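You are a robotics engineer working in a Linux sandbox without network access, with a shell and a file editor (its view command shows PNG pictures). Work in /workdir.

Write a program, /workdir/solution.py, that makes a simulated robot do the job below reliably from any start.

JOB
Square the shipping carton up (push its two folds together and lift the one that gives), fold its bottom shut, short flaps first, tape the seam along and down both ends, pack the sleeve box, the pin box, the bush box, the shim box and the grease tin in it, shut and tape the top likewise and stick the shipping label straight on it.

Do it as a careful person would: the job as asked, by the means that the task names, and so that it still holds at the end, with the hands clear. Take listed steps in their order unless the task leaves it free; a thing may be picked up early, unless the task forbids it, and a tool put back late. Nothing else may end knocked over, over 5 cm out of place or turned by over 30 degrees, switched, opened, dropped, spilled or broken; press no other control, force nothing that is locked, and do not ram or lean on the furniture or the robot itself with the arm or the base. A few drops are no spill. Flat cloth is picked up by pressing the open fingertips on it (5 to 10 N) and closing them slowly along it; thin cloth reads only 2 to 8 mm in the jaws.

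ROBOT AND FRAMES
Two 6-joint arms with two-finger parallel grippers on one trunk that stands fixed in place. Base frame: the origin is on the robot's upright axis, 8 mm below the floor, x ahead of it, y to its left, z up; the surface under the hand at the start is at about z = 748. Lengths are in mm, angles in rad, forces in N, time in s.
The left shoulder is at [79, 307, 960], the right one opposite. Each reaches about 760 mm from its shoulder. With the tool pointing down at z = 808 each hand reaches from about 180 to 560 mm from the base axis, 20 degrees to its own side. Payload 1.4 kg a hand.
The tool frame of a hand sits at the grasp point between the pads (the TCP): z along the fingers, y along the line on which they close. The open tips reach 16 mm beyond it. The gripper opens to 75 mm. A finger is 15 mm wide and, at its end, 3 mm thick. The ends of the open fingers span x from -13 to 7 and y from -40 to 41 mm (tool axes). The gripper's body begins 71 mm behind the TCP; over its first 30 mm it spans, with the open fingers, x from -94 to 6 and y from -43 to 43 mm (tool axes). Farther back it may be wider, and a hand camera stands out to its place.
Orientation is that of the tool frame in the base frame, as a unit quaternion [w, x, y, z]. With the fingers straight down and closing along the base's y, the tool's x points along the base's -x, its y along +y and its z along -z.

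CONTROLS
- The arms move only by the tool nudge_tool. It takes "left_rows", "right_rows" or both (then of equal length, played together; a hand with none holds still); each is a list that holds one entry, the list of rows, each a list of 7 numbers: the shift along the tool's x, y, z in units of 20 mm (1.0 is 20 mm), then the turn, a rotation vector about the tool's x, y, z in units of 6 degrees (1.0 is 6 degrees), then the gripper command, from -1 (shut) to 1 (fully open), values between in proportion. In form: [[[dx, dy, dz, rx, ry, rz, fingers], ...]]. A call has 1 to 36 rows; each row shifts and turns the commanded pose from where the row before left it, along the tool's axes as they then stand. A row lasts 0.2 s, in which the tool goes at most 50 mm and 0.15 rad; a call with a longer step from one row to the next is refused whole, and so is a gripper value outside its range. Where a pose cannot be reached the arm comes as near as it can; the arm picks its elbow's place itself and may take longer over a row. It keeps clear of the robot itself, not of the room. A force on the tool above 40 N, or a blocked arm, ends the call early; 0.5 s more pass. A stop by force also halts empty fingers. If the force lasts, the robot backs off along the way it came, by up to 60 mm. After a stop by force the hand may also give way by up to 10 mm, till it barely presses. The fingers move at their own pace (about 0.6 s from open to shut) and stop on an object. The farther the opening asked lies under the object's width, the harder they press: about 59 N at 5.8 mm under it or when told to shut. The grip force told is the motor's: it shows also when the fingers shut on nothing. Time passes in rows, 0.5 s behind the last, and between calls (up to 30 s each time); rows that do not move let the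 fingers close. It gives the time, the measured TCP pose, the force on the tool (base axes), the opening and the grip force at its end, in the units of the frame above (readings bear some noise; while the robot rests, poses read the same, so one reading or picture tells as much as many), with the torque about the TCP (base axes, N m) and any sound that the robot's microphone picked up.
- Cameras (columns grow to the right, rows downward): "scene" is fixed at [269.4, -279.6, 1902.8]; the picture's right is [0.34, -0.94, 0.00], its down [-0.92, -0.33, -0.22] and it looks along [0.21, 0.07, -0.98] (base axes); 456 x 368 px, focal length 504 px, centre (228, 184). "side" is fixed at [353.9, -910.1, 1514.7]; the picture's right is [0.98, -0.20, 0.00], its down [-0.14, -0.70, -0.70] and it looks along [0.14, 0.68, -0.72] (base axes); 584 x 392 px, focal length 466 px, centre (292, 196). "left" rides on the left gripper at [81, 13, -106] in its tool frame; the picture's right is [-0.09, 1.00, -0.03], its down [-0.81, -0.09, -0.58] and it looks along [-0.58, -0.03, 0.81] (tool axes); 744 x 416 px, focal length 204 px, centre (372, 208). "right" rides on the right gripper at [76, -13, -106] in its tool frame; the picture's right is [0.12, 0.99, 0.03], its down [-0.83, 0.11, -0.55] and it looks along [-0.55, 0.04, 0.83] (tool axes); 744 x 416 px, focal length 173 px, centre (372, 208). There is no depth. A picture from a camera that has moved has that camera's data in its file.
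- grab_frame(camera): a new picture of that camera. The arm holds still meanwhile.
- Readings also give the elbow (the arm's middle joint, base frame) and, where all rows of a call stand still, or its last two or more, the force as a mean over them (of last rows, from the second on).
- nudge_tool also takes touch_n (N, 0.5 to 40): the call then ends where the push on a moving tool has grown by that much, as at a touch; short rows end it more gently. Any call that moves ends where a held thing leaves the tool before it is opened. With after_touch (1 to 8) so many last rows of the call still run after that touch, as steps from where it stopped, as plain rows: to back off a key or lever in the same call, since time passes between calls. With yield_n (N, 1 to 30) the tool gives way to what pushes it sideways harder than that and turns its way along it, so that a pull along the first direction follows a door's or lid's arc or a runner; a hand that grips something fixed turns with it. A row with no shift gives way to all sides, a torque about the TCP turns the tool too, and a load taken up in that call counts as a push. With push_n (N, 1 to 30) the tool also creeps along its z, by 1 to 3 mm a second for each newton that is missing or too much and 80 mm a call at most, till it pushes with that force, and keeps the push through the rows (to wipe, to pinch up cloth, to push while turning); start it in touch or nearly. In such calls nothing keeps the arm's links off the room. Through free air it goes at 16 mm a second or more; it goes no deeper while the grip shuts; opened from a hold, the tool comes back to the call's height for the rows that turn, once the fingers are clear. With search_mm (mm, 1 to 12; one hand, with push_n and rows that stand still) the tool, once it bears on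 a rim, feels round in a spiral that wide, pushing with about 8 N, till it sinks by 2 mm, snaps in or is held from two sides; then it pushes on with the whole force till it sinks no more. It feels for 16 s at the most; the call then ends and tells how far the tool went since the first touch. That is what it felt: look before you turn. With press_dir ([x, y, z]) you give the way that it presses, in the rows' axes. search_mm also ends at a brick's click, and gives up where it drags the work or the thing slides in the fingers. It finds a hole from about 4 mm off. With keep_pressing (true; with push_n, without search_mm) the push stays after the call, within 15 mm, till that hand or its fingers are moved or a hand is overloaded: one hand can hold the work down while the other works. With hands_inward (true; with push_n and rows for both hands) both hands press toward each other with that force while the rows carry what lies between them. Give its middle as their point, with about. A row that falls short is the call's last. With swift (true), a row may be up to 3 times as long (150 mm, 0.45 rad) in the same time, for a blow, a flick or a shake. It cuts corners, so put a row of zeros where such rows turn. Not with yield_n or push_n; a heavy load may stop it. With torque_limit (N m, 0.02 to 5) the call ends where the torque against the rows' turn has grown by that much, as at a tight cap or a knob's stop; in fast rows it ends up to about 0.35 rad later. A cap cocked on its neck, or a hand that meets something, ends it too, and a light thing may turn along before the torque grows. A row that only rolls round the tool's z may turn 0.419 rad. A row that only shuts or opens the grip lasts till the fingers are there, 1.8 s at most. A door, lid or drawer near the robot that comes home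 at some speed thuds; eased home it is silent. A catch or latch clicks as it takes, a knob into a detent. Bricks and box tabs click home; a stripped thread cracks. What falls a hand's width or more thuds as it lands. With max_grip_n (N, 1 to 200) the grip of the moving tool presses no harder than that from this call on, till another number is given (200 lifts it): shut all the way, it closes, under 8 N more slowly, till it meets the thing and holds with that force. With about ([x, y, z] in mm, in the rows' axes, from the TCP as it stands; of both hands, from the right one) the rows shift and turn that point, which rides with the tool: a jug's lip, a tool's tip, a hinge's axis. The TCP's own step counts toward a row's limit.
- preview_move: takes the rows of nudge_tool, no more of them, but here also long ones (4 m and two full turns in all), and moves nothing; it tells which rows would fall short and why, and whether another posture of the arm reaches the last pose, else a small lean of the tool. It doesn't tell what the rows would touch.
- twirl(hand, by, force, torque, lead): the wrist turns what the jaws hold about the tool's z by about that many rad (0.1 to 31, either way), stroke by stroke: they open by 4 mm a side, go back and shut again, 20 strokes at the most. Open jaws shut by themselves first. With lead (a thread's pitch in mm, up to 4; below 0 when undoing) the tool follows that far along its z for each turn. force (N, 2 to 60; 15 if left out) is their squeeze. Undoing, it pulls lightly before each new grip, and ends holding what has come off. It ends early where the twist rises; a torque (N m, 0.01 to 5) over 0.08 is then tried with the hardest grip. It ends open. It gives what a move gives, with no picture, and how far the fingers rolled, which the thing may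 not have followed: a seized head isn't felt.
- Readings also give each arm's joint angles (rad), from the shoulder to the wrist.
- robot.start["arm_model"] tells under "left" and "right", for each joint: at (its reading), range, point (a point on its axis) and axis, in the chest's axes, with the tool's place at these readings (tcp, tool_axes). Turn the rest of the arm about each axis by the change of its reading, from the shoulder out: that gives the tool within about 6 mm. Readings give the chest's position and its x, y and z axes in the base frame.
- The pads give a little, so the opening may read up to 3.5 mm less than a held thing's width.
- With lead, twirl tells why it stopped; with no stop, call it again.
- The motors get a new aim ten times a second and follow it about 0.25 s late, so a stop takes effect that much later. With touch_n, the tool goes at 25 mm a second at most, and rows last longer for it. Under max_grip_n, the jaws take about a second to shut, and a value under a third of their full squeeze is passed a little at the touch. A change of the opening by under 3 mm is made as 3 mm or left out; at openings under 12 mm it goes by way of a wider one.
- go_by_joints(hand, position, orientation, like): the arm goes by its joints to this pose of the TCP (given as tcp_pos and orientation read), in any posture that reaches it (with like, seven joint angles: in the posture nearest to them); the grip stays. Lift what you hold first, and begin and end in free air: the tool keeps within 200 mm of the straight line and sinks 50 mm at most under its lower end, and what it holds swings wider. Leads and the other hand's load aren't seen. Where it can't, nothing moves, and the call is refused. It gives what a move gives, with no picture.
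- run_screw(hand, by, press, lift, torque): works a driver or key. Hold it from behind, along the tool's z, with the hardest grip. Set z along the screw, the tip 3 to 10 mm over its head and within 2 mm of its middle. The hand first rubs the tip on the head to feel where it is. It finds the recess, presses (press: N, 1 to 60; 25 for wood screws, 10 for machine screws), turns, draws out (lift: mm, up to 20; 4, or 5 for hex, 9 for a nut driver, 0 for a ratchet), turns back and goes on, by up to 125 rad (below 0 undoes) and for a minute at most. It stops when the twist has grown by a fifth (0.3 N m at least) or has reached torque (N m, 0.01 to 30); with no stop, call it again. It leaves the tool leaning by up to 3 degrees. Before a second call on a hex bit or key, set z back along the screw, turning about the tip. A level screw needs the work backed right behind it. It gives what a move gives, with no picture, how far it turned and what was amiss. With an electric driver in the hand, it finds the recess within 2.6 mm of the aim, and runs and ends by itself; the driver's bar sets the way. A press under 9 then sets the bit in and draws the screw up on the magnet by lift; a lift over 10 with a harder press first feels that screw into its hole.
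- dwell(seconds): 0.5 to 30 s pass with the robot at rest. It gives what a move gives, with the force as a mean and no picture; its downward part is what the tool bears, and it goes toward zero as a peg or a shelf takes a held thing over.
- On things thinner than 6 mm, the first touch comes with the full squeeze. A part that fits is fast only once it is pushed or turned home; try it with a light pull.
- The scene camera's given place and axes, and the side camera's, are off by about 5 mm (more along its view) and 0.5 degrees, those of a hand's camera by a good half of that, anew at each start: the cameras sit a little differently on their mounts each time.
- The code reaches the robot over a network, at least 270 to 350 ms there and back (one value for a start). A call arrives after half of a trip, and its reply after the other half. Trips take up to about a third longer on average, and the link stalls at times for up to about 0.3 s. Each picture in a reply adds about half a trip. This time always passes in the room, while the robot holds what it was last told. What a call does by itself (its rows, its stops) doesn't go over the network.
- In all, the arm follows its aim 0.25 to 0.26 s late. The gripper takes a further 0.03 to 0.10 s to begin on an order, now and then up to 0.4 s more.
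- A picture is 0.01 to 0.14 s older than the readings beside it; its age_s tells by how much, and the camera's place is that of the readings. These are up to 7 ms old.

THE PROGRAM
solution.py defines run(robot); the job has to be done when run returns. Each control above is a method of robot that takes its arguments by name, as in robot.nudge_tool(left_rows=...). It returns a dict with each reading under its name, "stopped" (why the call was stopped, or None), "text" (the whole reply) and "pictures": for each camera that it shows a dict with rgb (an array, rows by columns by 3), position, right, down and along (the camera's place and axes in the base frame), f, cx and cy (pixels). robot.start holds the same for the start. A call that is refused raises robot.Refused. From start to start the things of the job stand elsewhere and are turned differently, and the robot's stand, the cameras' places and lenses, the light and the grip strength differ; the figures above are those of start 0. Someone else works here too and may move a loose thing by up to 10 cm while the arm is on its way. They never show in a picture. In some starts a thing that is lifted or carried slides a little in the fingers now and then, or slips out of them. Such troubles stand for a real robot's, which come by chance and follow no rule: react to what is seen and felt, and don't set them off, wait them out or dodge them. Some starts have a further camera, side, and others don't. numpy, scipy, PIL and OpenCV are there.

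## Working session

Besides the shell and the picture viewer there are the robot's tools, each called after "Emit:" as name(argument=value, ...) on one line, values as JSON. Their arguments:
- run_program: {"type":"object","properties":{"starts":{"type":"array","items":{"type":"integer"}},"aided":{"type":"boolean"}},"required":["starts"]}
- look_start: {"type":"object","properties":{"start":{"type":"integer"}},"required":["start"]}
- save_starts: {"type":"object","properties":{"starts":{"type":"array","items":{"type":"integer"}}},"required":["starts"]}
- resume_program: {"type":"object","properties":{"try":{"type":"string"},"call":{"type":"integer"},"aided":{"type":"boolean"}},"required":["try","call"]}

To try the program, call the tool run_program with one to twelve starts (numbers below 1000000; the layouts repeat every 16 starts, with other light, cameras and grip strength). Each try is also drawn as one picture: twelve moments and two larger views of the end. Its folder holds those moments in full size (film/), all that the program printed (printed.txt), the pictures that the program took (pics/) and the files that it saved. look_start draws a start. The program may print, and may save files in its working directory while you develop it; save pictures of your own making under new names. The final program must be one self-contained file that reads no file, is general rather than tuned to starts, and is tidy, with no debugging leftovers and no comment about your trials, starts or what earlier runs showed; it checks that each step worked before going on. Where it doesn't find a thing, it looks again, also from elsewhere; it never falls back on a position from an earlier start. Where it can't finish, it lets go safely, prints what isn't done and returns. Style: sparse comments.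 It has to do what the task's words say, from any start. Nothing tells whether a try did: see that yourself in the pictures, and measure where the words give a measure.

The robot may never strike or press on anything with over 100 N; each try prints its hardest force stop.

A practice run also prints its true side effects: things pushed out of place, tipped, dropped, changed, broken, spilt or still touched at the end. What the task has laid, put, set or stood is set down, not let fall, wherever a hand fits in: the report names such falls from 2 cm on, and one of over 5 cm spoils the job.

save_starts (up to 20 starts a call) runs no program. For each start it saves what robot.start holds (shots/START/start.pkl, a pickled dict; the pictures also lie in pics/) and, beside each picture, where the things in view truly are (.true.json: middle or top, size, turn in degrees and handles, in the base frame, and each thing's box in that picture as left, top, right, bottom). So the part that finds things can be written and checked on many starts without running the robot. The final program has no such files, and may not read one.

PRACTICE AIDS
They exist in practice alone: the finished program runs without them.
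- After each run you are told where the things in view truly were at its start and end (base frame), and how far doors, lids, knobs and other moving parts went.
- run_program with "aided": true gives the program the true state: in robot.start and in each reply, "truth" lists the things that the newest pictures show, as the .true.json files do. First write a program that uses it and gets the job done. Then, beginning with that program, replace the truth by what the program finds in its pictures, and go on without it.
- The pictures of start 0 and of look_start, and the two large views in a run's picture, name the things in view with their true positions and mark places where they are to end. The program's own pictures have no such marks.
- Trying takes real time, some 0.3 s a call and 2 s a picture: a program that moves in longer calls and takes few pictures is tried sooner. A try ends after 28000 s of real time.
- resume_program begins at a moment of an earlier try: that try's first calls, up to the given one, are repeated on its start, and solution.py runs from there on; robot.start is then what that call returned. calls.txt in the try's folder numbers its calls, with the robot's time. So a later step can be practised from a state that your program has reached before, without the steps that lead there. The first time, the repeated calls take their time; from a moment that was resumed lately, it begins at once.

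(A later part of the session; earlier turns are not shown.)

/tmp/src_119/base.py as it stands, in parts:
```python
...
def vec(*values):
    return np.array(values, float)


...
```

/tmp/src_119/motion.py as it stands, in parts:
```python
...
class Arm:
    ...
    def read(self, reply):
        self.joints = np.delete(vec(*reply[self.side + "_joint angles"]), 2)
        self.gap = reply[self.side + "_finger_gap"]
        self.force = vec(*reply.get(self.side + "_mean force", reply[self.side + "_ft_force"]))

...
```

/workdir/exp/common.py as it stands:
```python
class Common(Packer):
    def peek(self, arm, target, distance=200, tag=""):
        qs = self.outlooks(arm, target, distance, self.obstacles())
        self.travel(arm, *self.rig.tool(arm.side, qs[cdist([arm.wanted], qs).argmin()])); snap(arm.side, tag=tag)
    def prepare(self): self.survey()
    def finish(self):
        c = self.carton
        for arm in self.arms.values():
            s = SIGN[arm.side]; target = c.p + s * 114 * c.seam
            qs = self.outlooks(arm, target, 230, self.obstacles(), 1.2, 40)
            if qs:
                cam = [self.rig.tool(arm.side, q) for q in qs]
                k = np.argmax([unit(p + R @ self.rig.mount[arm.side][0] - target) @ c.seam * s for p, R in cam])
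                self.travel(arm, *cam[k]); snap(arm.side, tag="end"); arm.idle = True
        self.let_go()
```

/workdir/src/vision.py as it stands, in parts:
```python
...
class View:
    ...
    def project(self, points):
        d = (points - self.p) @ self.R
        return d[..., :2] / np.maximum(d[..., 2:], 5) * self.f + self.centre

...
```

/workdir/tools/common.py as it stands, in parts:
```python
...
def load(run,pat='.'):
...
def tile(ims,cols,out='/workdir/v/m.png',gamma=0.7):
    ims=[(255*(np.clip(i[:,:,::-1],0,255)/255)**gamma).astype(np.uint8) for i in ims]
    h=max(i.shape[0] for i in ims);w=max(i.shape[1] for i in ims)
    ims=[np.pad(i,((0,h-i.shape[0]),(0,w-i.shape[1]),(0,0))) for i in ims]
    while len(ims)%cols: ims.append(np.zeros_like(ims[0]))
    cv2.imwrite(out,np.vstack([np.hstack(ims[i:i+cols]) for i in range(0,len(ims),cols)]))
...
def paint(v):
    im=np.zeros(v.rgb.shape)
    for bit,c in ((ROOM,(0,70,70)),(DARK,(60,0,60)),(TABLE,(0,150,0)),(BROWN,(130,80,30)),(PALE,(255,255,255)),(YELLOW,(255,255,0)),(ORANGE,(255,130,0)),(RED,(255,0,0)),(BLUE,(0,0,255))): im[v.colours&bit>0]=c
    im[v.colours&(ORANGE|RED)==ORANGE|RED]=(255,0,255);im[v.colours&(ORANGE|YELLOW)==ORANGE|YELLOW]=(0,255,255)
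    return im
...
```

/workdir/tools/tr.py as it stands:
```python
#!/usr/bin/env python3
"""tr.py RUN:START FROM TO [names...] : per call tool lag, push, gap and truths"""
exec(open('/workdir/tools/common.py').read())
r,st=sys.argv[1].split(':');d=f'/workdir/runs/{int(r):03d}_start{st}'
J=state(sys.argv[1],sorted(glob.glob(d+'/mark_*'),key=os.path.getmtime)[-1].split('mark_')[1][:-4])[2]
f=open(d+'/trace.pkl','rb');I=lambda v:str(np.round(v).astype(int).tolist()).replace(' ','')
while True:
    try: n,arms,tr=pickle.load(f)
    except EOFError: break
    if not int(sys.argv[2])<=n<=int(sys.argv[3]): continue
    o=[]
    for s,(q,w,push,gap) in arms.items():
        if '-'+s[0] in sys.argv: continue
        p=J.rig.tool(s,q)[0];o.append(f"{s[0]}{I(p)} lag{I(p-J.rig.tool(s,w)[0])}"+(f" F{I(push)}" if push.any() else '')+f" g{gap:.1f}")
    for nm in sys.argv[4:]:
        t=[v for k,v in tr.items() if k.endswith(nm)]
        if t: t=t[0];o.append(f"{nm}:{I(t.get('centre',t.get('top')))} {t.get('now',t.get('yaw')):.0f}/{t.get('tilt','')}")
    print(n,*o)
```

Emit:
run_program(starts=[248,249,250,251,252,253], aided=true)

```text
start 248: the program ran to its end; ended at 1978 s after 912 calls; force stops 0; side effects: none; picture: runs/123_start248/film.png
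truly, at the start (base frame, mm): sleeve box middle [582.0, 61.0, 757.0], turned 64.0 degrees; shipping carton inside top [488.0, -92.0, 822.0], turned -105.0 degrees; pin box middle [452.0, 152.0, 757.0], turned 93.0 degrees; bush box middle [462.0, 59.0, 759.0], turned -179.0 degrees; shim box middle [529.0, 276.0, 756.0], turned 32.0 degrees; grease tin middle [654.0, 263.0, 759.0], turned 18.0 degrees; shipping label middle [732.0, 102.0, 819.0], turned -60.0 degrees; shipping carton front bottom flap middle [445.0, -81.0, 745.0], turned to 0.0 degrees (shut 90.0, open 0.0); shipping carton left bottom flap middle [458.0, -48.0, 752.0], turned to 0.0 degrees (shut 90.0, open 0.0); shipping carton back bottom flap middle [406.0, -226.0, 754.0], turned to 0.0 degrees (shut 90.0, open 0.0); shipping carton right bottom flap middle [401.0, -261.0, 748.0], turned to -0.0 degrees (shut 90.0, open 0.0); shipping carton left wall middle [538.0, -69.0, 752.0], turned to 2.0 degrees (shut 90.0, open 0.0); shipping carton back wall middle [490.0, -248.0, 754.0], turned to 178.0 degrees (shut 90.0, open 0.0); shipping carton right wall middle [480.0, -282.0, 748.0], turned to 2.0 degrees (shut 90.0, open 0.0); shipping carton left top flap middle [617.0, -91.0, 752.0], turned to 0.0 degrees (shut 90.0, open 0.0); shipping carton front top flap middle [612.0, -126.0, 745.0], turned to 0.0 degrees (shut 90.0, open 0.0)
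truly, at the end (base frame, mm): shipping carton middle [523.0, -163.0, 793.0], turned -50.0 degrees; sleeve box middle [431.0, -179.0, 764.0], turned 130.0 degrees; shipping carton inside top [464.0, -213.0, 751.0], turned -50.0 degrees; pin box middle [493.0, -251.0, 764.0], turned -50.0 degrees; bush box middle [419.0, -163.0, 794.0], turned 130.0 degrees; shim box middle [505.0, -266.0, 791.0], turned 130.0 degrees; grease tin middle [460.0, -213.0, 794.0], turned 21.0 degrees; shipping label middle [489.0, -194.0, 843.0], turned -139.0 degrees; shipping carton back wall middle [405.0, -261.0, 793.0], turned to 89.6 degrees (shut 90.0, open 0.0); shipping carton back top flap middle [434.0, -237.0, 841.0], turned to 90.1 degrees (shut 90.0, open 0.0); shipping carton right top flap middle [511.0, -268.0, 838.0], turned to 90.0 degrees (shut 90.0, open 0.0); shipping carton left top flap middle [416.0, -156.0, 838.0], turned to 90.0 degrees (shut 90.0, open 0.0); shipping carton back bottom flap middle [434.0, -237.0, 745.0], turned to 90.0 degrees (shut 90.0, open 0.0); shipping carton right wall middle [536.0, -298.0, 793.0], turned to 90.4 degrees (shut 90.0, open 0.0); shipping carton front top flap middle [494.0, -188.0, 841.0], turned to 90.3 degrees (shut 90.0, open 0.0); shipping carton right bottom flap middle [511.0, -268.0, 749.0], turned to 89.7 degrees (shut 90.0, open 0.0)
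truly, parts that move: shipping carton front bottom flap turns from 90 (shut) to 0 (open) degrees: 0 at the start, 0 to 90.4 on the way, 90 at the end; shipping carton left bottom flap turns from 90 (shut) to 0 (open) degrees: 0 at the start, 0 to 151.2 on the way, 89.7 at the end; shipping carton back bottom flap turns from 90 (shut) to 0 (open) degrees: 0 at the start, -1.5 to 90.4 on the way, 90 at the end; shipping carton right bottom flap turns from 90 (shut) to 0 (open) degrees: -0 at the start, -0 to 153.1 on the way, 89.7 at the end; shipping carton left wall turns from 90 (shut) to 0 (open) degrees: 2 at the start, 2 to 92.4 on the way, 90.4 at the end; shipping carton back wall turns from 90 (shut) to 0 (open) degrees: 178 at the start, 45 to 178 on the way, 89.6 at the end; shipping carton right wall turns from 90 (shut) to 0 (open) degrees: 2 at the start, 2 to 135 on the way, 90.4 at the end; shipping carton left top flap turns from 90 (shut) to 0 (open) degrees: 0 at the start, 0 to 108 on the way, 90 at the end

start 249: the program ran to its end; ended at 1781 s after 807 calls; force stops 0; side effects: none; picture: runs/123_start249/film.png
truly, at the start (base frame, mm): shipping carton middle [510.0, -198.0, 742.0], turned -76.0 degrees; sleeve box middle [391.0, 7.0, 754.0], turned 149.0 degrees; shipping carton inside top [470.0, -209.0, 819.0], turned -76.0 degrees; pin box middle [339.0, 101.0, 754.0], turned -10.0 degrees; bush box middle [364.0, 198.0, 756.0], turned 12.0 degrees; shim box middle [470.0, 105.0, 753.0], turned -93.0 degrees; grease tin middle [489.0, -14.0, 756.0], turned -78.0 degrees; shipping label middle [579.0, 40.0, 816.0], turned -74.0 degrees; shipping carton left bottom flap middle [422.0, -184.0, 749.0],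 turned to 0.0 degrees (shut 90.0, open 0.0); shipping carton front bottom flap middle [427.0, -219.0, 742.0], turned to 0.0 degrees (shut 90.0, open 0.0); shipping carton left wall middle [502.0, -164.0, 749.0], turned to 2.0 degrees (shut 90.0, open 0.0); shipping carton back bottom flap middle [463.0, -365.0, 751.0], turned to 0.0 degrees (shut 90.0, open 0.0); shipping carton left top flap middle [582.0, -144.0, 749.0], turned to 0.0 degrees (shut 90.0, open 0.0); shipping carton front top flap middle [594.0, -177.0, 742.0], turned to 0.0 degrees (shut 90.0, open 0.0); shipping carton back wall middle [547.0, -344.0, 751.0], turned to 178.0 degrees (shut 90.0, open 0.0); shipping carton right bottom flap middle [475.0, -398.0, 745.0], turned to -0.0 degrees (shut 90.0, open 0.0)
truly, at the end (base frame, mm): shipping carton middle [519.0, -157.0, 790.0], turned -50.0 degrees; sleeve box middle [429.0, -172.0, 761.0], turned -52.0 degrees; shipping carton inside top [461.0, -206.0, 748.0], turned -50.0 degrees; pin box middle [491.0, -247.0, 761.0], turned -51.0 degrees; bush box middle [415.0, -156.0, 791.0], turned -51.0 degrees; shim box middle [500.0, -262.0, 788.0], turned 131.0 degrees; grease tin middle [459.0, -211.0, 790.0], turned -45.0 degrees; shipping label middle [490.0, -190.0, 840.0], turned -140.0 degrees; shipping carton back top flap middle [433.0, -233.0, 838.0], turned to 90.2 degrees (shut 90.0, open 0.0); shipping carton back wall middle [403.0, -258.0, 790.0], turned to 91.1 degrees (shut 90.0, open 0.0); shipping carton right top flap middle [508.0, -264.0, 835.0], turned to 90.0 degrees (shut 90.0, open 0.0); shipping carton left top flap middle [415.0, -150.0, 835.0], turned to 90.0 degrees (shut 90.0, open 0.0); shipping carton back bottom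 flap middle [433.0, -233.0, 742.0], turned to 90.0 degrees (shut 90.0, open 0.0); shipping carton front top flap middle [490.0, -181.0, 838.0], turned to 90.3 degrees (shut 90.0, open 0.0); shipping carton right bottom flap middle [508.0, -264.0, 746.0], turned to 89.7 degrees (shut 90.0, open 0.0); red tape gun middle [559.0, -532.0, 769.0], turned 39.0 degrees
truly, parts that move: shipping carton left bottom flap turns from 90 (shut) to 0 (open) degrees: 0 at the start, -0.3 to 146.9 on the way, 89.7 at the end; shipping carton front bottom flap turns from 90 (shut) to 0 (open) degrees: 0 at the start, -1.5 to 90.3 on the way, 90 at the end; shipping carton left wall turns from 90 (shut) to 0 (open) degrees: 2 at the start, 2 to 135 on the way, 88.9 at the end; shipping carton back bottom flap turns from 90 (shut) to 0 (open) degrees: 0 at the start, -1.4 to 90.3 on the way, 90 at the end; shipping carton left top flap turns from 90 (shut) to 0 (open) degrees: 0 at the start, 0 to 106.5 on the way, 90 at the end; shipping carton front top flap turns from 90 (shut) to 0 (open) degrees: 0 at the start, -0.5 to 90.3 on the way, 90.3 at the end; shipping carton back wall turns from 90 (shut) to 0 (open) degrees: 178 at the start, 45 to 178 on the way, 91.1 at the end; shipping carton right bottom flap turns from 90 (shut) to 0 (open) degrees: -0 at the start, -0.5 to 150.4 on the way, 89.7 at the end

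start 250: the program ran to its end; ended at 1354 s after 625 calls; force stops 0; side effects: order shims was dropped, not set down; picture: runs/123_start250/film.png
truly, at the start (base frame, mm): shipping carton middle [459.0, -211.0, 747.0], turned -78.0 degrees; sleeve box middle [384.0, 128.0, 759.0], turned -108.0 degrees; shipping carton inside top [418.0, -220.0, 823.0], turned -78.0 degrees; pin box middle [414.0, 221.0, 759.0], turned -4.0 degrees; bush box middle [375.0, -12.0, 761.0], turned 80.0 degrees; shim box middle [562.0, 192.0, 758.0], turned -158.0 degrees; grease tin middle [514.0, -18.0, 761.0], turned -13.0 degrees; shipping label middle [599.0, 51.0, 820.0], turned -91.0 degrees; shipping carton left bottom flap middle [371.0, -194.0, 753.0], turned to 0.0 degrees (shut 90.0, open 0.0); shipping carton front bottom flap middle [375.0, -229.0, 747.0], turned to 0.0 degrees (shut 90.0, open 0.0); shipping carton left wall middle [452.0, -176.0, 753.0], turned to 2.0 degrees (shut 90.0, open 0.0); shipping carton back bottom flap middle [407.0, -375.0, 756.0], turned to 0.0 degrees (shut 90.0, open 0.0); shipping carton back wall middle [491.0, -357.0, 756.0], turned to 178.0 degrees (shut 90.0, open 0.0); shipping carton left top flap middle [533.0, -159.0, 753.0], turned to 0.0 degrees (shut 90.0, open 0.0); shipping carton front top flap middle [544.0, -192.0, 747.0], turned to 0.0 degrees (shut 90.0, open 0.0); shipping carton back top flap middle [576.0, -339.0, 756.0], turned to 0.0 degrees (shut 90.0, open 0.0)
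truly, at the end (base frame, mm): shipping carton middle [483.0, -155.0, 795.0], turned -76.0 degrees; sleeve box middle [395.0, -125.0, 766.0], turned -76.0 degrees; shipping carton inside top [408.0, -173.0, 753.0], turned -76.0 degrees; pin box middle [418.0, -221.0, 766.0], turned -75.0 degrees; bush box middle [389.0, -107.0, 797.0], turned 104.0 degrees; shim box middle [464.0, 108.0, 767.0], turned 69.0 degrees; grease tin middle [406.0, -177.0, 797.0], turned 91.0 degrees; shipping label middle [599.0, 51.0, 820.0], turned -91.0 degrees; shipping carton back top flap middle [334.0, -193.0, 881.0], turned to 0.6 degrees (shut 90.0, open 0.0); shipping carton left top flap middle [381.0, -64.0, 877.0], turned to -1.4 degrees (shut 90.0, open 0.0); shipping carton front top flap middle [483.0, -155.0, 881.0], turned to -0.3 degrees (shut 90.0, open 0.0); shipping carton back wall middle [334.0, -193.0, 795.0], turned to 90.5 degrees (shut 90.0, open 0.0); shipping carton left wall middle [381.0, -65.0, 795.0], turned to 89.5 degrees (shut 90.0, open 0.0); shipping carton right top flap middle [435.0, -282.0, 877.0], turned to 0.0 degrees (shut 90.0, open 0.0); shipping carton left bottom flap middle [391.0, -102.0, 750.0], turned to 89.9 degrees (shut 90.0, open 0.0); shipping carton back bottom flap middle [371.0, -184.0, 747.0], turned to 90.2 degrees (shut 90.0, open 0.0)
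truly, parts that move: shipping carton left bottom flap turns from 90 (shut) to 0 (open) degrees: 0 at the start, 0 to 152.2 on the way, 89.9 at the end; shipping carton front bottom flap turns from 90 (shut) to 0 (open) degrees: 0 at the start, 0 to 90.4 on the way, 90.2 at the end; shipping carton left wall turns from 90 (shut) to 0 (open) degrees: 2 at the start, 2 to 135 on the way, 89.5 at the end; shipping carton back bottom flap turns from 90 (shut) to 0 (open) degrees: 0 at the start, -1.4 to 90.4 on the way, 90.2 at the end; shipping carton back wall turns from 90 (shut) to 0 (open) degrees: 178 at the start, 45 to 178 on the way, 90.5 at the end; shipping carton left top flap turns from 90 (shut) to 0 (open) degrees: 0 at the start, -1.6 to 3 on the way, -1.4 at the end; shipping carton front top flap turns from 90 (shut) to 0 (open) degrees: 0 at the start, -0.3 to 6.4 on the way, -0.3 at the end; shipping carton back top flap turns from 90 (shut) to 0 (open) degrees: 0 at the start, -1.3 to 2 on the way, 0.6 at the end

start 251: the program ran to its end; ended at 1809 s after 803 calls; force stops 0; side effects: none; picture: runs/123_start251/film.png
truly, at the start (base frame, mm): shipping carton middle [452.0, -324.0, 736.0], turned -99.0 degrees; sleeve box middle [344.0, -115.0, 748.0], turned -22.0 degrees; shipping carton inside top [411.0, -317.0, 813.0], turned -99.0 degrees; pin box middle [356.0, -5.0, 748.0], turned -13.0 degrees; bush box middle [387.0, 83.0, 750.0], turned 176.0 degrees; shim box middle [513.0, 121.0, 747.0], turned 78.0 degrees; grease tin middle [465.0, -124.0, 750.0], turned -170.0 degrees; shipping label middle [613.0, -49.0, 809.0], turned -95.0 degrees; shipping carton left bottom flap middle [377.0, -276.0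, 743.0], turned to 0.0 degrees (shut 90.0, open 0.0); shipping carton front bottom flap middle [367.0, -310.0, 736.0], turned to 0.0 degrees (shut 90.0, open 0.0); shipping carton left wall middle [458.0, -289.0, 743.0], turned to 2.0 degrees (shut 90.0, open 0.0); shipping carton back bottom flap middle [343.0, -457.0, 745.0], turned to 0.0 degrees (shut 90.0, open 0.0); shipping carton left top flap middle [539.0, -303.0, 743.0], turned to 0.0 degrees (shut 90.0, open 0.0); shipping carton back wall middle [428.0, -472.0, 745.0], turned to 178.0 degrees (shut 90.0, open 0.0); shipping carton front top flap middle [538.0, -338.0, 736.0], turned to 0.0 degrees (shut 90.0, open 0.0); shipping carton back top flap middle [513.0, -486.0, 745.0], turned to 0.0 degrees (shut 90.0, open 0.0)
truly, at the end (base frame, mm): shipping carton middle [527.0, -202.0, 784.0], turned -50.0 degrees; sleeve box middle [439.0, -215.0, 755.0], turned 129.0 degrees; shipping carton inside top [468.0, -251.0, 742.0], turned -50.0 degrees; pin box middle [502.0, -289.0, 755.0], turned -51.0 degrees; bush box middle [428.0, -199.0, 785.0], turned 129.0 degrees; shim box middle [514.0, -304.0, 782.0], turned -50.0 degrees; grease tin middle [472.0, -255.0, 784.0], turned 137.0 degrees; shipping label middle [493.0, -230.0, 834.0], turned -141.0 degrees; shipping carton back top flap middle [439.0, -277.0, 832.0], turned to 90.1 degrees (shut 90.0, open 0.0); shipping carton back wall middle [410.0, -301.0, 784.0], turned to 90.4 degrees (shut 90.0, open 0.0); shipping carton right top flap middle [516.0, -308.0, 828.0], turned to 90.0 degrees (shut 90.0, open 0.0); shipping carton left top flap middle [421.0, -195.0, 828.0], turned to 90.0 degrees (shut 90.0, open 0.0); shipping carton front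 top flap middle [498.0, -226.0, 832.0], turned to 90.3 degrees (shut 90.0, open 0.0); shipping carton back bottom flap middle [439.0, -277.0, 736.0], turned to 90.0 degrees (shut 90.0, open 0.0); shipping carton left wall middle [396.0, -166.0, 784.0], turned to 89.6 degrees (shut 90.0, open 0.0); shipping carton left bottom flap middle [421.0, -195.0, 740.0], turned to 89.7 degrees (shut 90.0, open 0.0)
truly, parts that move: shipping carton left bottom flap turns from 90 (shut) to 0 (open) degrees: 0 at the start, 0 to 149.8 on the way, 89.7 at the end; shipping carton front bottom flap turns from 90 (shut) to 0 (open) degrees: 0 at the start, 0 to 90.3 on the way, 90 at the end; shipping carton left wall turns from 90 (shut) to 0 (open) degrees: 2 at the start, 2 to 135 on the way, 89.6 at the end; shipping carton back bottom flap turns from 90 (shut) to 0 (open) degrees: 0 at the start, -2.7 to 90.3 on the way, 90 at the end; shipping carton left top flap turns from 90 (shut) to 0 (open) degrees: 0 at the start, 0 to 105.6 on the way, 90 at the end; shipping carton back wall turns from 90 (shut) to 0 (open) degrees: 178 at the start, 45 to 178 on the way, 90.4 at the end; shipping carton front top flap turns from 90 (shut) to 0 (open) degrees: 0 at the start, -0.5 to 90.3 on the way, 90.3 at the end; shipping carton back top flap turns from 90 (shut) to 0 (open) degrees: 0 at the start, -12.2 to 90.3 on the way, 90.1 at the end

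start 252: the program ran to its end; ended at 1784 s after 811 calls; force stops 0; side effects: none; picture: runs/123_start252/film.png
truly, at the start (base frame, mm): shipping carton middle [515.0, -272.0, 741.0], turned -108.0 degrees; sleeve box middle [403.0, -51.0, 754.0], turned -31.0 degrees; shipping carton inside top [475.0, -259.0, 818.0], turned -108.0 degrees; pin box middle [361.0, 77.0, 754.0], turned 43.0 degrees; bush box middle [452.0, 43.0, 757.0], turned -81.0 degrees; shim box middle [524.0, 59.0, 753.0], turned 9.0 degrees; grease tin middle [633.0, -161.0, 754.0], turned 27.0 degrees; shipping label middle [605.0, -46.0, 815.0], turned -94.0 degrees; shipping carton front bottom flap middle [433.0, -245.0, 741.0], turned to 0.0 degrees (shut 90.0, open 0.0); shipping carton left bottom flap middle [447.0, -213.0, 748.0], turned to 0.0 degrees (shut 90.0, open 0.0); shipping carton back bottom flap middle [386.0, -388.0, 750.0], turned to 0.0 degrees (shut 90.0, open 0.0); shipping carton right bottom flap middle [379.0, -422.0, 744.0], turned to -0.0 degrees (shut 90.0, open 0.0); shipping carton left wall middle [526.0, -239.0, 748.0], turned to 2.0 degrees (shut 90.0, open 0.0); shipping carton back wall middle [468.0, -414.0, 750.0], turned to 178.0 degrees (shut 90.0, open 0.0); shipping carton left top flap middle [604.0, -264.0, 748.0], turned to 0.0 degrees (shut 90.0, open 0.0); shipping carton front top flap middle [597.0, -299.0, 741.0], turned to 0.0 degrees (shut 90.0, open 0.0)
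truly, at the end (base frame, mm): shipping carton middle [520.0, -202.0, 789.0], turned -50.0 degrees; sleeve box middle [428.0, -215.0, 762.0], turned 129.0 degrees; shipping carton inside top [461.0, -251.0, 747.0], turned -50.0 degrees; pin box middle [496.0, -294.0, 762.0], turned -51.0 degrees; bush box middle [417.0, -203.0, 793.0], turned -51.0 degrees; shim box middle [499.0, -304.0, 790.0], turned 129.0 degrees; grease tin middle [459.0, -255.0, 791.0], turned -69.0 degrees; shipping label middle [488.0, -234.0, 840.0], turned -140.0 degrees; shipping carton back top flap middle [433.0, -278.0, 838.0], turned to 90.1 degrees (shut 90.0, open 0.0); shipping carton back wall middle [403.0, -302.0, 789.0], turned to 90.9 degrees (shut 90.0, open 0.0); shipping carton right top flap middle [508.0, -309.0, 834.0], turned to 90.0 degrees (shut 90.0, open 0.0); shipping carton left top flap middle [415.0, -195.0, 834.0], turned to 90.0 degrees (shut 90.0, open 0.0); shipping carton front top flap middle [491.0, -227.0, 837.0], turned to 90.3 degrees (shut 90.0, open 0.0); shipping carton back bottom flap middle [433.0, -278.0, 741.0], turned to 90.0 degrees (shut 90.0, open 0.0); shipping carton left wall middle [390.0, -166.0, 789.0], turned to 89.1 degrees (shut 90.0, open 0.0); red tape gun middle [424.0, -681.0, 769.0], turned 31.0 degrees
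truly, parts that move: shipping carton front bottom flap turns from 90 (shut) to 0 (open) degrees: 0 at the start, 0 to 90.3 on the way, 90 at the end; shipping carton left bottom flap turns from 90 (shut) to 0 (open) degrees: 0 at the start, 0 to 148.9 on the way, 89.7 at the end; shipping carton back bottom flap turns from 90 (shut) to 0 (open) degrees: 0 at the start, -1.6 to 90.3 on the way, 90 at the end; shipping carton right bottom flap turns from 90 (shut) to 0 (open) degrees: -0 at the start, -1.1 to 148.5 on the way, 89.7 at the end; shipping carton left wall turns from 90 (shut) to 0 (open) degrees: 2 at the start, 2 to 135 on the way, 89.1 at the end; shipping carton back wall turns from 90 (shut) to 0 (open) degrees: 178 at the start, 45 to 178 on the way, 90.9 at the end; shipping carton left top flap turns from 90 (shut) to 0 (open) degrees: 0 at the start, -1.1 to 106.6 on the way, 90 at the end; shipping carton front top flap turns from 90 (shut) to 0 (open) degrees: 0 at the start, -0.4 to 90.3 on the way, 90.3 at the end

start 253: the program ran to its end; ended at 1773 s after 747 calls; force stops 0; side effects: none; picture: runs/123_start253/film.png
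truly, at the start (base frame, mm): shipping carton middle [320.0, -278.0, 733.0], turned -86.0 degrees; sleeve box middle [295.0, 148.0, 745.0], turned 82.0 degrees; shipping carton inside top [278.0, -281.0, 810.0], turned -86.0 degrees; pin box middle [274.0, -9.0, 745.0], turned -126.0 degrees; bush box middle [305.0, -85.0, 747.0], turned -161.0 degrees; shim box middle [399.0, 52.0, 744.0], turned 124.0 degrees; grease tin middle [394.0, 139.0, 745.0], turned -50.0 degrees; shipping label middle [522.0, -1.0, 807.0], turned -99.0 degrees; shipping carton left wall middle [318.0, -243.0, 740.0], turned to 2.0 degrees (shut 90.0, open 0.0); shipping carton left bottom flap middle [236.0, -249.0, 740.0], turned to 0.0 degrees (shut 90.0, open 0.0); shipping carton front bottom flap middle [234.0, -284.0, 733.0], turned to 0.0 degrees (shut 90.0, open 0.0); shipping carton left top flap middle [400.0, -237.0, 740.0], turned to 0.0 degrees (shut 90.0, open 0.0); shipping carton front top flap middle [407.0, -272.0, 733.0], turned to 0.0 degrees (shut 90.0, open 0.0); shipping carton back wall middle [331.0, -428.0, 742.0], turned to 178.0 degrees (shut 90.0, open 0.0); shipping carton back bottom flap middle [244.0, -434.0, 742.0], turned to 0.0 degrees (shut 90.0, open 0.0); shipping carton back top flap middle [417.0, -422.0, 742.0], turned to 0.0 degrees (shut 90.0, open 0.0)
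truly, at the end (base frame, mm): shipping carton middle [528.0, -162.0, 781.0], turned -49.0 degrees; sleeve box middle [439.0, -177.0, 752.0], turned 131.0 degrees; shipping carton inside top [470.0, -212.0, 739.0], turned -49.0 degrees; pin box middle [504.0, -245.0, 752.0], turned 133.0 degrees; bush box middle [427.0, -160.0, 781.0], turned 131.0 degrees; shim box middle [514.0, -263.0, 778.0], turned -49.0 degrees; grease tin middle [468.0, -213.0, 779.0], turned 140.0 degrees; shipping label middle [497.0, -190.0, 831.0], turned -138.0 degrees; shipping carton back top flap middle [440.0, -236.0, 829.0], turned to 90.1 degrees (shut 90.0, open 0.0); shipping carton back wall middle [411.0, -261.0, 781.0], turned to 89.4 degrees (shut 90.0, open 0.0); shipping carton right top flap middle [518.0, -267.0, 826.0], turned to 90.0 degrees (shut 90.0, open 0.0); shipping carton left top flap middle [421.0, -156.0, 826.0], turned to 90.0 degrees (shut 90.0, open 0.0); shipping carton right wall middle [542.0, -296.0, 781.0], turned to 90.6 degrees (shut 90.0, open 0.0); shipping carton back bottom flap middle [440.0, -236.0, 733.0], turned to 90.0 degrees (shut 90.0, open 0.0); shipping carton front top flap middle [499.0, -187.0, 829.0], turned to 90.3 degrees (shut 90.0, open 0.0); shipping carton left wall middle [396.0, -127.0, 781.0], turned to 90.6 degrees (shut 90.0, open 0.0)
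truly, parts that move: shipping carton left wall turns from 90 (shut) to 0 (open) degrees: 2 at the start, 2 to 135 on the way, 90.6 at the end; shipping carton left bottom flap turns from 90 (shut) to 0 (open) degrees: 0 at the start, 0 to 149.7 on the way, 89.7 at the end; shipping carton front bottom flap turns from 90 (shut) to 0 (open) degrees: 0 at the start, -0.1 to 90.3 on the way, 90 at the end; shipping carton left top flap turns from 90 (shut) to 0 (open) degrees: 0 at the start, 0 to 109.3 on the way, 90 at the end; shipping carton front top flap turns from 90 (shut) to 0 (open) degrees: 0 at the start, -0.1 to 90.3 on the way, 90.3 at the end; shipping carton back wall turns from 90 (shut) to 0 (open) degrees: 178 at the start, 45 to 178 on the way, 89.4 at the end; shipping carton back bottom flap turns from 90 (shut) to 0 (open) degrees: 0 at the start, -0.8 to 90.4 on the way, 90 at the end; shipping carton back top flap turns from 90 (shut) to 0 (open) degrees: 0 at the start, 0 to 90.3 on the way, 90.1 at the end
```

```bash
cd /workdir && tools/rep 123
```

```text
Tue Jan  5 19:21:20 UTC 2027
== 248 roller does not follow the seam;label 0.74 [ -1.3 -2.6 -100.5] -0.3;
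== 249 sleeve box has moved;label 0.73 [ 0.2 -3.3 -100.9] 0.1;
== 250 shim box has slipped;FAIL pack ['pack:2068', 'repeat:1368', 'recover:1523', 'locate:1342'] Failure('the shim box is not to be found');
== 251 tape gun has moved;label 0.71 [ 2.7 2.9 -99.9] 0.1;
== 252 label 0.84 [ -2.2 -2.1 -99.9] 0.0;
== 253 grease tin has moved;label 0.78 [ 3.2 -2.7 -101. ] -1.7;

123:249 back=-8@177(square-10) front=8@390(turn_over-9)
123:251 back=-6@177(square-11) left=14@177(square-11) back=-12@178(square-10) left=18@178(square-10)
123:253 front=11@369(turn_over-8)
```

```bash
cd /workdir && grep -B9 -A14 'MISSED' runs/123_start248/log.txt | sed -E 's/ tilt 90//' | cut -c1-130; echo; grep -B7 -A4 'MISSED' runs/123_start250/log.txt | cut -c1-150
```

```text
take the tape gun [180.] 1.0 
  hover 0.71 [  2.8 -12.    0. ]
  down [-3.2  1.3 -2.1]
  took -0.2 [ 0.1  0.9 -2.3] [-9.7  5.1 33.1] tilt 0
tape the seam [ 65.   -1.7  55.3  50.   50.  -31.2  68.  -40. ] 0.89 
  raised 28096 0.0 [2.1 1.7 6. ] [-11.5   4.3  33. ] tilt 1
  seat [-0.6  3.   1.3] 0.68
  on [-119.1  -53.9    0.2]  in [465, -216, 910, -51] []
  (-126, -10) [-109.5  -12.6   -3.7]  in [457, -212, 911, -53] ['heard: rip, rip']
MISSED the roller does not follow the seam
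move the tape gun [28.  -7.4 -0.  18.3 -4.4 -4.3] 0.9 
  seat [-1.2  4.2  2. ] 0.71
  put [ 0.4 -1.3  1. ]
watch [ 419.8 -157.9  866.4] [-52.8  53.7] -2.2 90.6 [52. 89. 52. 90.] [0.38, 0.85] w=90.3 in [413, -160, 910, -53]
move the carton [75.1  0.  21.8 59.5 25.   1.9  0.1] 0.91 
w=91.0 in [465, -216, 911, -51] [ 0.1 -0.3  3.1] [-4.4  4.1 -3.7]
watch [ 472.  -212.4  866.4] [0.8 2.6] -0.5 91.0 [52. 89. 52. 90.] [0.92, 0.88, 0.87] w=90.9 in [465, -215, 910, -51]
take the tape gun [180.] 1.0 
  hover 0.8 [1.2 3.  0. ]
  down [-2.1  2.3 -4.7]
  took -0.2 [ 2.1 -0.9  0. ] [-10.3   4.2  30.3] tilt 0
tape the seam [ 45.5  10.4  54.6  50.   47.  -33.5  68.  -40. ] 0.9 
  raised 27018 0.0 [ 1.2 -0.4  7.1] [-10.2   5.   30.4] tilt 1
  seat [-2.3 -4.1  2.8] 0.56

  seat [ 4.4 -1.  -1.1] 0.65
  put [ 2.3 -1.1  0.8]
take the shim box [0.] 0.92 
  hover 0.89 [ 3.4 -2.3  0. ]
  down [ -8.1  -5.3 -10.5]
  took 0.6 [-2.7 -2.   0. ] [-7.8  2.7 18.6] tilt 1
STOP 601 stopped in row 8 (right hand): the held thing left the tool; the commanded pose is now the measured one
MISSED the shim box has slipped out of the fingers
  shim box [501.  112.7 126.2] -0.07 0.27 0.997
  shim box [683.  -33.2 160.9] 0.25 0.08 0.998
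  shim box [992.5  16.2  91.4] 0.12 0.04 0.995
FAIL pack ['pack:2068', 'repeat:1368', 'recover:1523', 'locate:1342'] Failure('the shim box is not to be found')
```

```bash
cd /workdir && ls runs/123_start250/d | tail -11 | tr '\n' ' '; python3 tools/tr.py 123:250 599 602 "shim box" -l; python3 - <<'EOF'
exec(open('/workdir/tools/common.py').read())
ims=[]
for v in load('123:250','^06')[:4]:
    c=np.round(v.project(vec(464,108,767))).astype(int);x0,y0=max(0,c[0]-50),max(0,c[1]-50)
    ims+=[cv2.resize(i[y0:y0+100,x0:x0+100].astype(np.float32),None,fx=1.6,fy=1.6) for i in (v.rgb,paint(v))]
tile(ims,8)
EOF
```

```text
0590_right.pkl 0607_right.pkl 0610_left.pkl 0612_right.pkl 0614_left.pkl 0618_left.pkl 0619_right.pkl 0621_left.pkl 0622_right.pkl 0624_left.pkl 0625_right.pkl 599 r[426,36,765] lag[-6,-4,-7] g44.3 shim box:[427,40,758] 155/0
600 r[429,38,798] lag[-3,-2,0] g44.3 shim box:[428,41,789] 155/1
601 r[415,6,1033] lag[-8,259,66] g21.1 shim box:[464,108,767] 69/90
602 r[415,6,1033] lag[-8,259,66] g0.3 shim box:[464,108,767] 69/90
```

View /workdir/v/m.png

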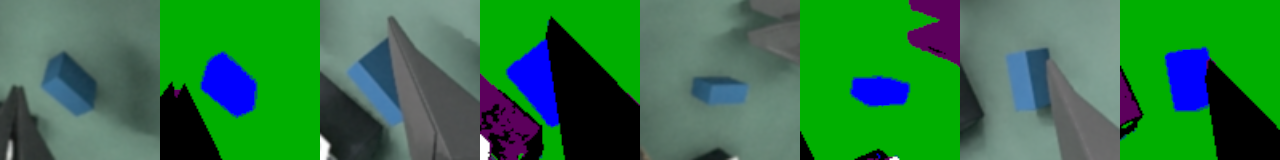

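```bash
cd /workdir && ls && wc -l src/*.py && cat src/handle.py
```

```text
__pycache__
build.py
dry.py
dryall
ds
exp
film.py
fuzz
lg
ls_
mont.py
old
pics
replay.py
runs
shots
solution.py
src
start0
tools
tx
v
   134 src/base.py
   117 src/dbg.py
   251 src/handle.py
   741 src/job.py
    15 src/main.py
   216 src/motion.py
   241 src/plan.py
   166 src/sight.py
   315 src/things.py
   275 src/vision.py
  2471 total
def persistent(step):
    """Repeats a step with a thing that was moved or has slipped."""
    def repeat(self, thing, *arguments, **options):
        for left in range(4, -1, -1):
            try:
                return step(self, thing, *arguments, **options)
            except Missed as trouble:
                note("MISSED", trouble)
                self.recover(thing)
                if not left:
                    raise Failure(trouble)
    return repeat


def cubes(balls):
    return list(balls[:, None, :3] + (2 * CORNERS - 1) * balls[:, None, 3:])


class Handler(Observer):
    reserved, rehearsing = (), False

    def fixtures(self):
        return [*self.bench.bodies(), *self.leaflet.bodies(), *self.label.bodies()]

    def arrange(self, plan, low, high, what, path=(), least=0.0):
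        """Chooses the style of a plan, and moves things aside that cramp it or lie in the carton's path."""
        if self.rehearsing:
            raise Rehearsal(plan, low, high)
        self.clear(path)
        found = self.search(plan, low, high, self.obstacles(self.carton), (0.7, 0.5, 0.35))
        if found[0] < 0.5:
            free = self.search(plan, low, high, self.fixtures())
            if free[0] >= least and (free[0] > found[0] + 0.15 or found[0] < least):
                self.clear([*path, *cubes(np.vstack([self.swept(plan(*free[1:]), side) for side in SIGN]))])
                found = free
        return self.adopt(plan, found, what, least)

    def site(self, carton, step, low, high, enough=0.55, wish=lambda *way: 1):
        """The least shift and turn (degrees) of an imagined carton that gives a step room."""
        ghost, fixtures, solid = copy.copy(self), self.fixtures(), carton.solid()
        ghost.carton, ghost.rehearsing = carton, True
        try:
            step(ghost)
        except Rehearsal as rehearsal:
            plan, *ranges = rehearsal.args

        def elsewhere(x, y, yaw, *style):
            R = turn(yaw * DEG * EZ)
            p = carton.p + (x, y, 0) - R @ carton.p
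            yield 0.8 - math.hypot(x, y, 4 * yaw) / 500
            yield wish(x, y, yaw)
            if x or y or yaw:
                yield (Room(fixtures[1:]).distance(placed(solid, p, R)) - 5) / 15
                yield (self.bench.inland(p + R @ carton.p) - 84) / 15
            for step in plan(*style):
                if isinstance(step, tuple):
                    poses = {side: (p + R @ pose[0], R @ pose[1], *pose[2:]) for side, pose in step[1].items()}
                    step = p + np.reshape(step[0], (-1, 8, 3)) @ R.T, poses
                yield step

        if wish(0, 0, 0) >= enough and self.search(plan, *ranges, fixtures, (enough, enough))[0] >= enough:
            return np.zeros(3)
        found = self.search(elsewhere, (*low, *ranges[0]), (*high, *ranges[1]), fixtures, (0.5, 0.4, 0.3, 0.2))
        note("site", vec(*found[1:4]), round(found[0], 2))
        return vec(*found[1:4])

    def clear(self, blocks, spared=None, **options):
        self.look_for_strays()
        for thing in self.loose():
            if len(blocks) and thing is not spared and Room(blocks).distance(thing.solid()) < 12:
                self.set_aside(thing, blocks, **options)

    def set_aside(self, thing, blocks=(), **options):
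        zone = Room(blocks, self.reserved)
        self.carry(thing, lambda place: [(zone.distance(place.solid()) - 12) / 25], **options)

    def approach(self, arm, place, hold):
        for up in (50, 0):
            yield place.bodies()[1:], {arm.side: place.held(hold, place.wide, up)}

    def confirm(self, arm, thing):
        expected = thing.p
        seen = thing.track([self.view(arm.side)])
        note("  hover", round(seen, 2), thing.p - expected)
        if seen < 0.2 or np.linalg.norm(thing.p - expected) > 15:
            raise Missed(f"the {thing.name} has moved")

    def take(self, arm, thing, hold):
        self.travel(arm, *thing.held(hold, thing.wide, 50))
        self.confirm(arm, thing)
        self.go(arm, thing.held(hold, thing.wide, 24), speed=60, rest=1)
        self.settle(arm, within=2)
        if self.go(arm, thing.held(hold, thing.wide), speed=50, rest=1) or arm.p[2] > arm.aim[0][2] + 8:
            raise Missed(f"the fingers do not get round the {thing.name}")
        note("  down", arm.p - arm.aim[0])
        self.settle(arm, within=2)
        self.grip(arm, 0, rest=6, max_grip_n=thing.grip)
        if abs(arm.gap - thing.width) > 7:
            raise Missed(f"the {thing.name} is not between the fingers")
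        if thing is self.gun:
            self.silhouette = self.shape_of(thing, arm)
        p, R = arm.aim
        arm.load, arm.hold, arm.burden = thing, hold, (thing.weight, (thing.bodies().mean((0, 1)) - p) @ R)
        arm.carried = placed(thing.balls, -hold[0] @ hold[1], hold[1].T)
        self.go(arm, at(p + 25 * EZ), speed=50, rest=1)
        note("  took", round(arm.gap - thing.width, 1), arm.p - arm.aim[0], inhand(arm))
        if thing is self.gun and arm.relief() > 0.53:
            self.give_up_hold(arm, thing)

    def shape_of(self, thing, arm):
        view = self.view(arm.side)
        return view.mask(thing.bodies()) & (view.colours & thing.colour > 0)

    def raise_gun(self, arm):
        """Lifts the gun clear of the table, and sees that it still fills the picture as it did when gripped."""
        self.go(arm, self.gun.held(arm.hold, 0, 80), rest=1)
        bare = self.view(arm.side).colours[self.silhouette] & ROOM > 0
        note("  raised", bare.size, round(bare.mean(), 3), arm.p - arm.aim[0], inhand(arm))
        if bare.sum() > 0.07 * bare.size:
            self.give_up_hold(arm, self.gun)

    def give_up_hold(self, arm, thing):
        self.put(arm, thing, thing.wide)
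        raise Missed(f"the {thing.name} has slid in the fingers")

    def check_hold(self, arm):
        arm.hold = arm.load.seat(self.view(arm.side), arm.p, arm.R, arm.hold)

    def put(self, arm, goal, opening):
        self.go(arm, goal.held(arm.hold, 0, 10), speed=60, rest=1)
        if arm.p[2] < arm.aim[0][2] + 14:
            self.settle(arm, within=2)
            self.go(arm, goal.held(arm.hold, 0, -2), speed=20)
        arm.load.p, arm.load.R = goal.p, goal.R
        arm.unload()
        self.go(arm, at(), rest=1)
        note("  put", arm.p - arm.aim[0])
        self.release(arm, opening)
        self.go(arm, at(arm.aim[0] + 42 * EZ), speed=60)
        arm.idle = True

    def ease_off(self, arm):
        """Ends a push, and lifts the hand straight off what it touches."""
        clearance, (p, R) = self.judge(arm, self.obstacles()), arm.aim

        def freedom(up):
            q = self.rig.posture(arm.side, p + up * EZ, R, exact=False)
            return not up or margin(q) > 0, min(10, clearance(q))

        self.go(arm, at(push=NO_PUSH), at(p + max(range(0, 100, 10), key=freedom) * EZ), speed=60)
        arm.idle, arm.edge = True, FINGER_EDGE

    def recover(self, thing):
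        for arm in self.arms.values():
            if arm.load is thing and arm.gap < thing.width - 9:
                arm.unload()
                thing.p = vec(*arm.p[:2], self.rig.table)
            elif not arm.idle and not arm.load and arm.p[2] < self.rig.table + 55:
                self.release(arm, thing.wide)
                self.go(arm, at(arm.aim[0] + 45 * EZ), speed=60)
        for arm in self.arms.values():
            self.ease_off(arm)
        if thing not in (self.left.load, self.right.load):
            self.locate(thing)

    @persistent
    def carry(self, thing, wish, more=((), ()), near=None, leeway=(300, 480, 180), insist=True):
        """Moves a thing to a free place on the table at which the wish, a plan with more style, is comfortable."""
        self.look_for_strays()
        others, near = Room(self.obstacles(thing, self.bench)), near or thing

        def spot(x, y, yaw):
            return thing.moved(vec(near.p[0] + x, near.p[1] + y, self.rig.table), turn(yaw * DEG * EZ) @ near.R)

        def pick(*grip):
            yield 0.92 - 0.65 * math.sqrt(abs(grip[2]) / thing.holds[1][2])
            if not arm.load:
                yield from self.approach(arm, thing, thing.hold(*grip))

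        def plan(tilt, heading, lean, x, y, yaw, *style):
            goal = spot(x, y, yaw)
            yield 1.05 - math.hypot(x, y) / 1000
            yield (self.bench.inland(goal.bodies()).min() - 3) / 20
            yield (others.distance(goal.solid()) - 8) / 15
            yield from wish(goal, *style)
            yield from self.approach(arm, goal, arm.hold if arm.load else thing.hold(tilt, heading, lean))
            yield from pick(tilt, heading, lean)

        arms, reached = sorted(self.arms.values(), key=lambda arm: SIGN[arm.side] * (thing.p[1] + 120)), False
        for arm in [arm for arm in arms if arm.load is thing] or [arm for arm in arms if not arm.load]:
            low, high = (*thing.holds[0], *-vec(*leeway), *more[0]), (*thing.holds[1], *leeway, *more[1])
            carried, arm.carried = arm.carried, np.zeros((0, 4))
            found = self.search(pick, *thing.holds, self.obstacles(thing), (0.2, 0.2))
            if found[0] >= 0.2:
                reached, found = True, self.search(plan, low, high, self.obstacles(thing))
            arm.carried = carried
            if reached and found[0] < 0.2: note("cannot", thing.name + arm.side, round(found[0], 2))
            if found[0] >= 0.2:
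                break
        else:
            if insist and not arm.load:
                self.clear(self.reserved if reached else cubes(thing.solid() + (0, 0, 0, 25)), thing, insist=False)
                thing.holds = thing.awkward_holds or thing.holds
                return self.carry(thing, wish, more, near, leeway, False)
            raise NoRoom(f"there is no room to move the {thing.name}")
        style = self.adopt(plan, found, f"move the {thing.name}")
        goal = spot(*style[3:6])
        if not arm.load:
            self.take(arm, thing, thing.hold(*style[:3]))
        self.travel(arm, *goal.held(arm.hold, 0, 40))
        self.check_hold(arm)
        self.put(arm, goal, thing.wide)

    def fetch(self, thing, hold, headings, blocks=()):
        """Takes a thing with the right hand; where it lies awkwardly it is first moved, to beyond the blocks."""
        zone = Room(blocks, self.carton.bodies())

        def pick(place, heading):
            yield from self.approach(self.right, place, hold(heading))

        def wish(place, heading):
            yield (zone.distance(place.solid()) - 12) / 25
            yield from pick(place, heading)

        plan, more = functools.partial(pick, thing), (headings[:1], headings[1:])
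        for attempt in range(3):
            found = self.search(plan, *more, self.obstacles(thing))
            if found[0] > 0.15 or attempt == 2:
                break
            self.carry(thing, wish, more)
        heading, = self.adopt(plan, found, f"take the {thing.name}")
        self.take(self.right, thing, hold(heading))

    def put_back(self, thing, home):
        def wish(place, *grip):
            for end in (place, home):
                yield from self.approach(self.right, end, thing.hold(*grip))

        restore = functools.partial(self.carry, thing, lambda place: [], near=home, leeway=(12, 12, 7), insist=False)
        try:
            restore()
        except NoRoom:
            self.carry(thing, wish, thing.holds)
            restore()

    def let_go(self):
        """Sets down what is held and takes the hands away."""
        for step in (self.ease_off, lambda arm: arm.load and self.set_aside(arm.load), self.withdraw):
            for arm in self.arms.values() if self.standing else ():
                with contextlib.suppress(Failure, self.robot.Refused):
                    step(arm)
```

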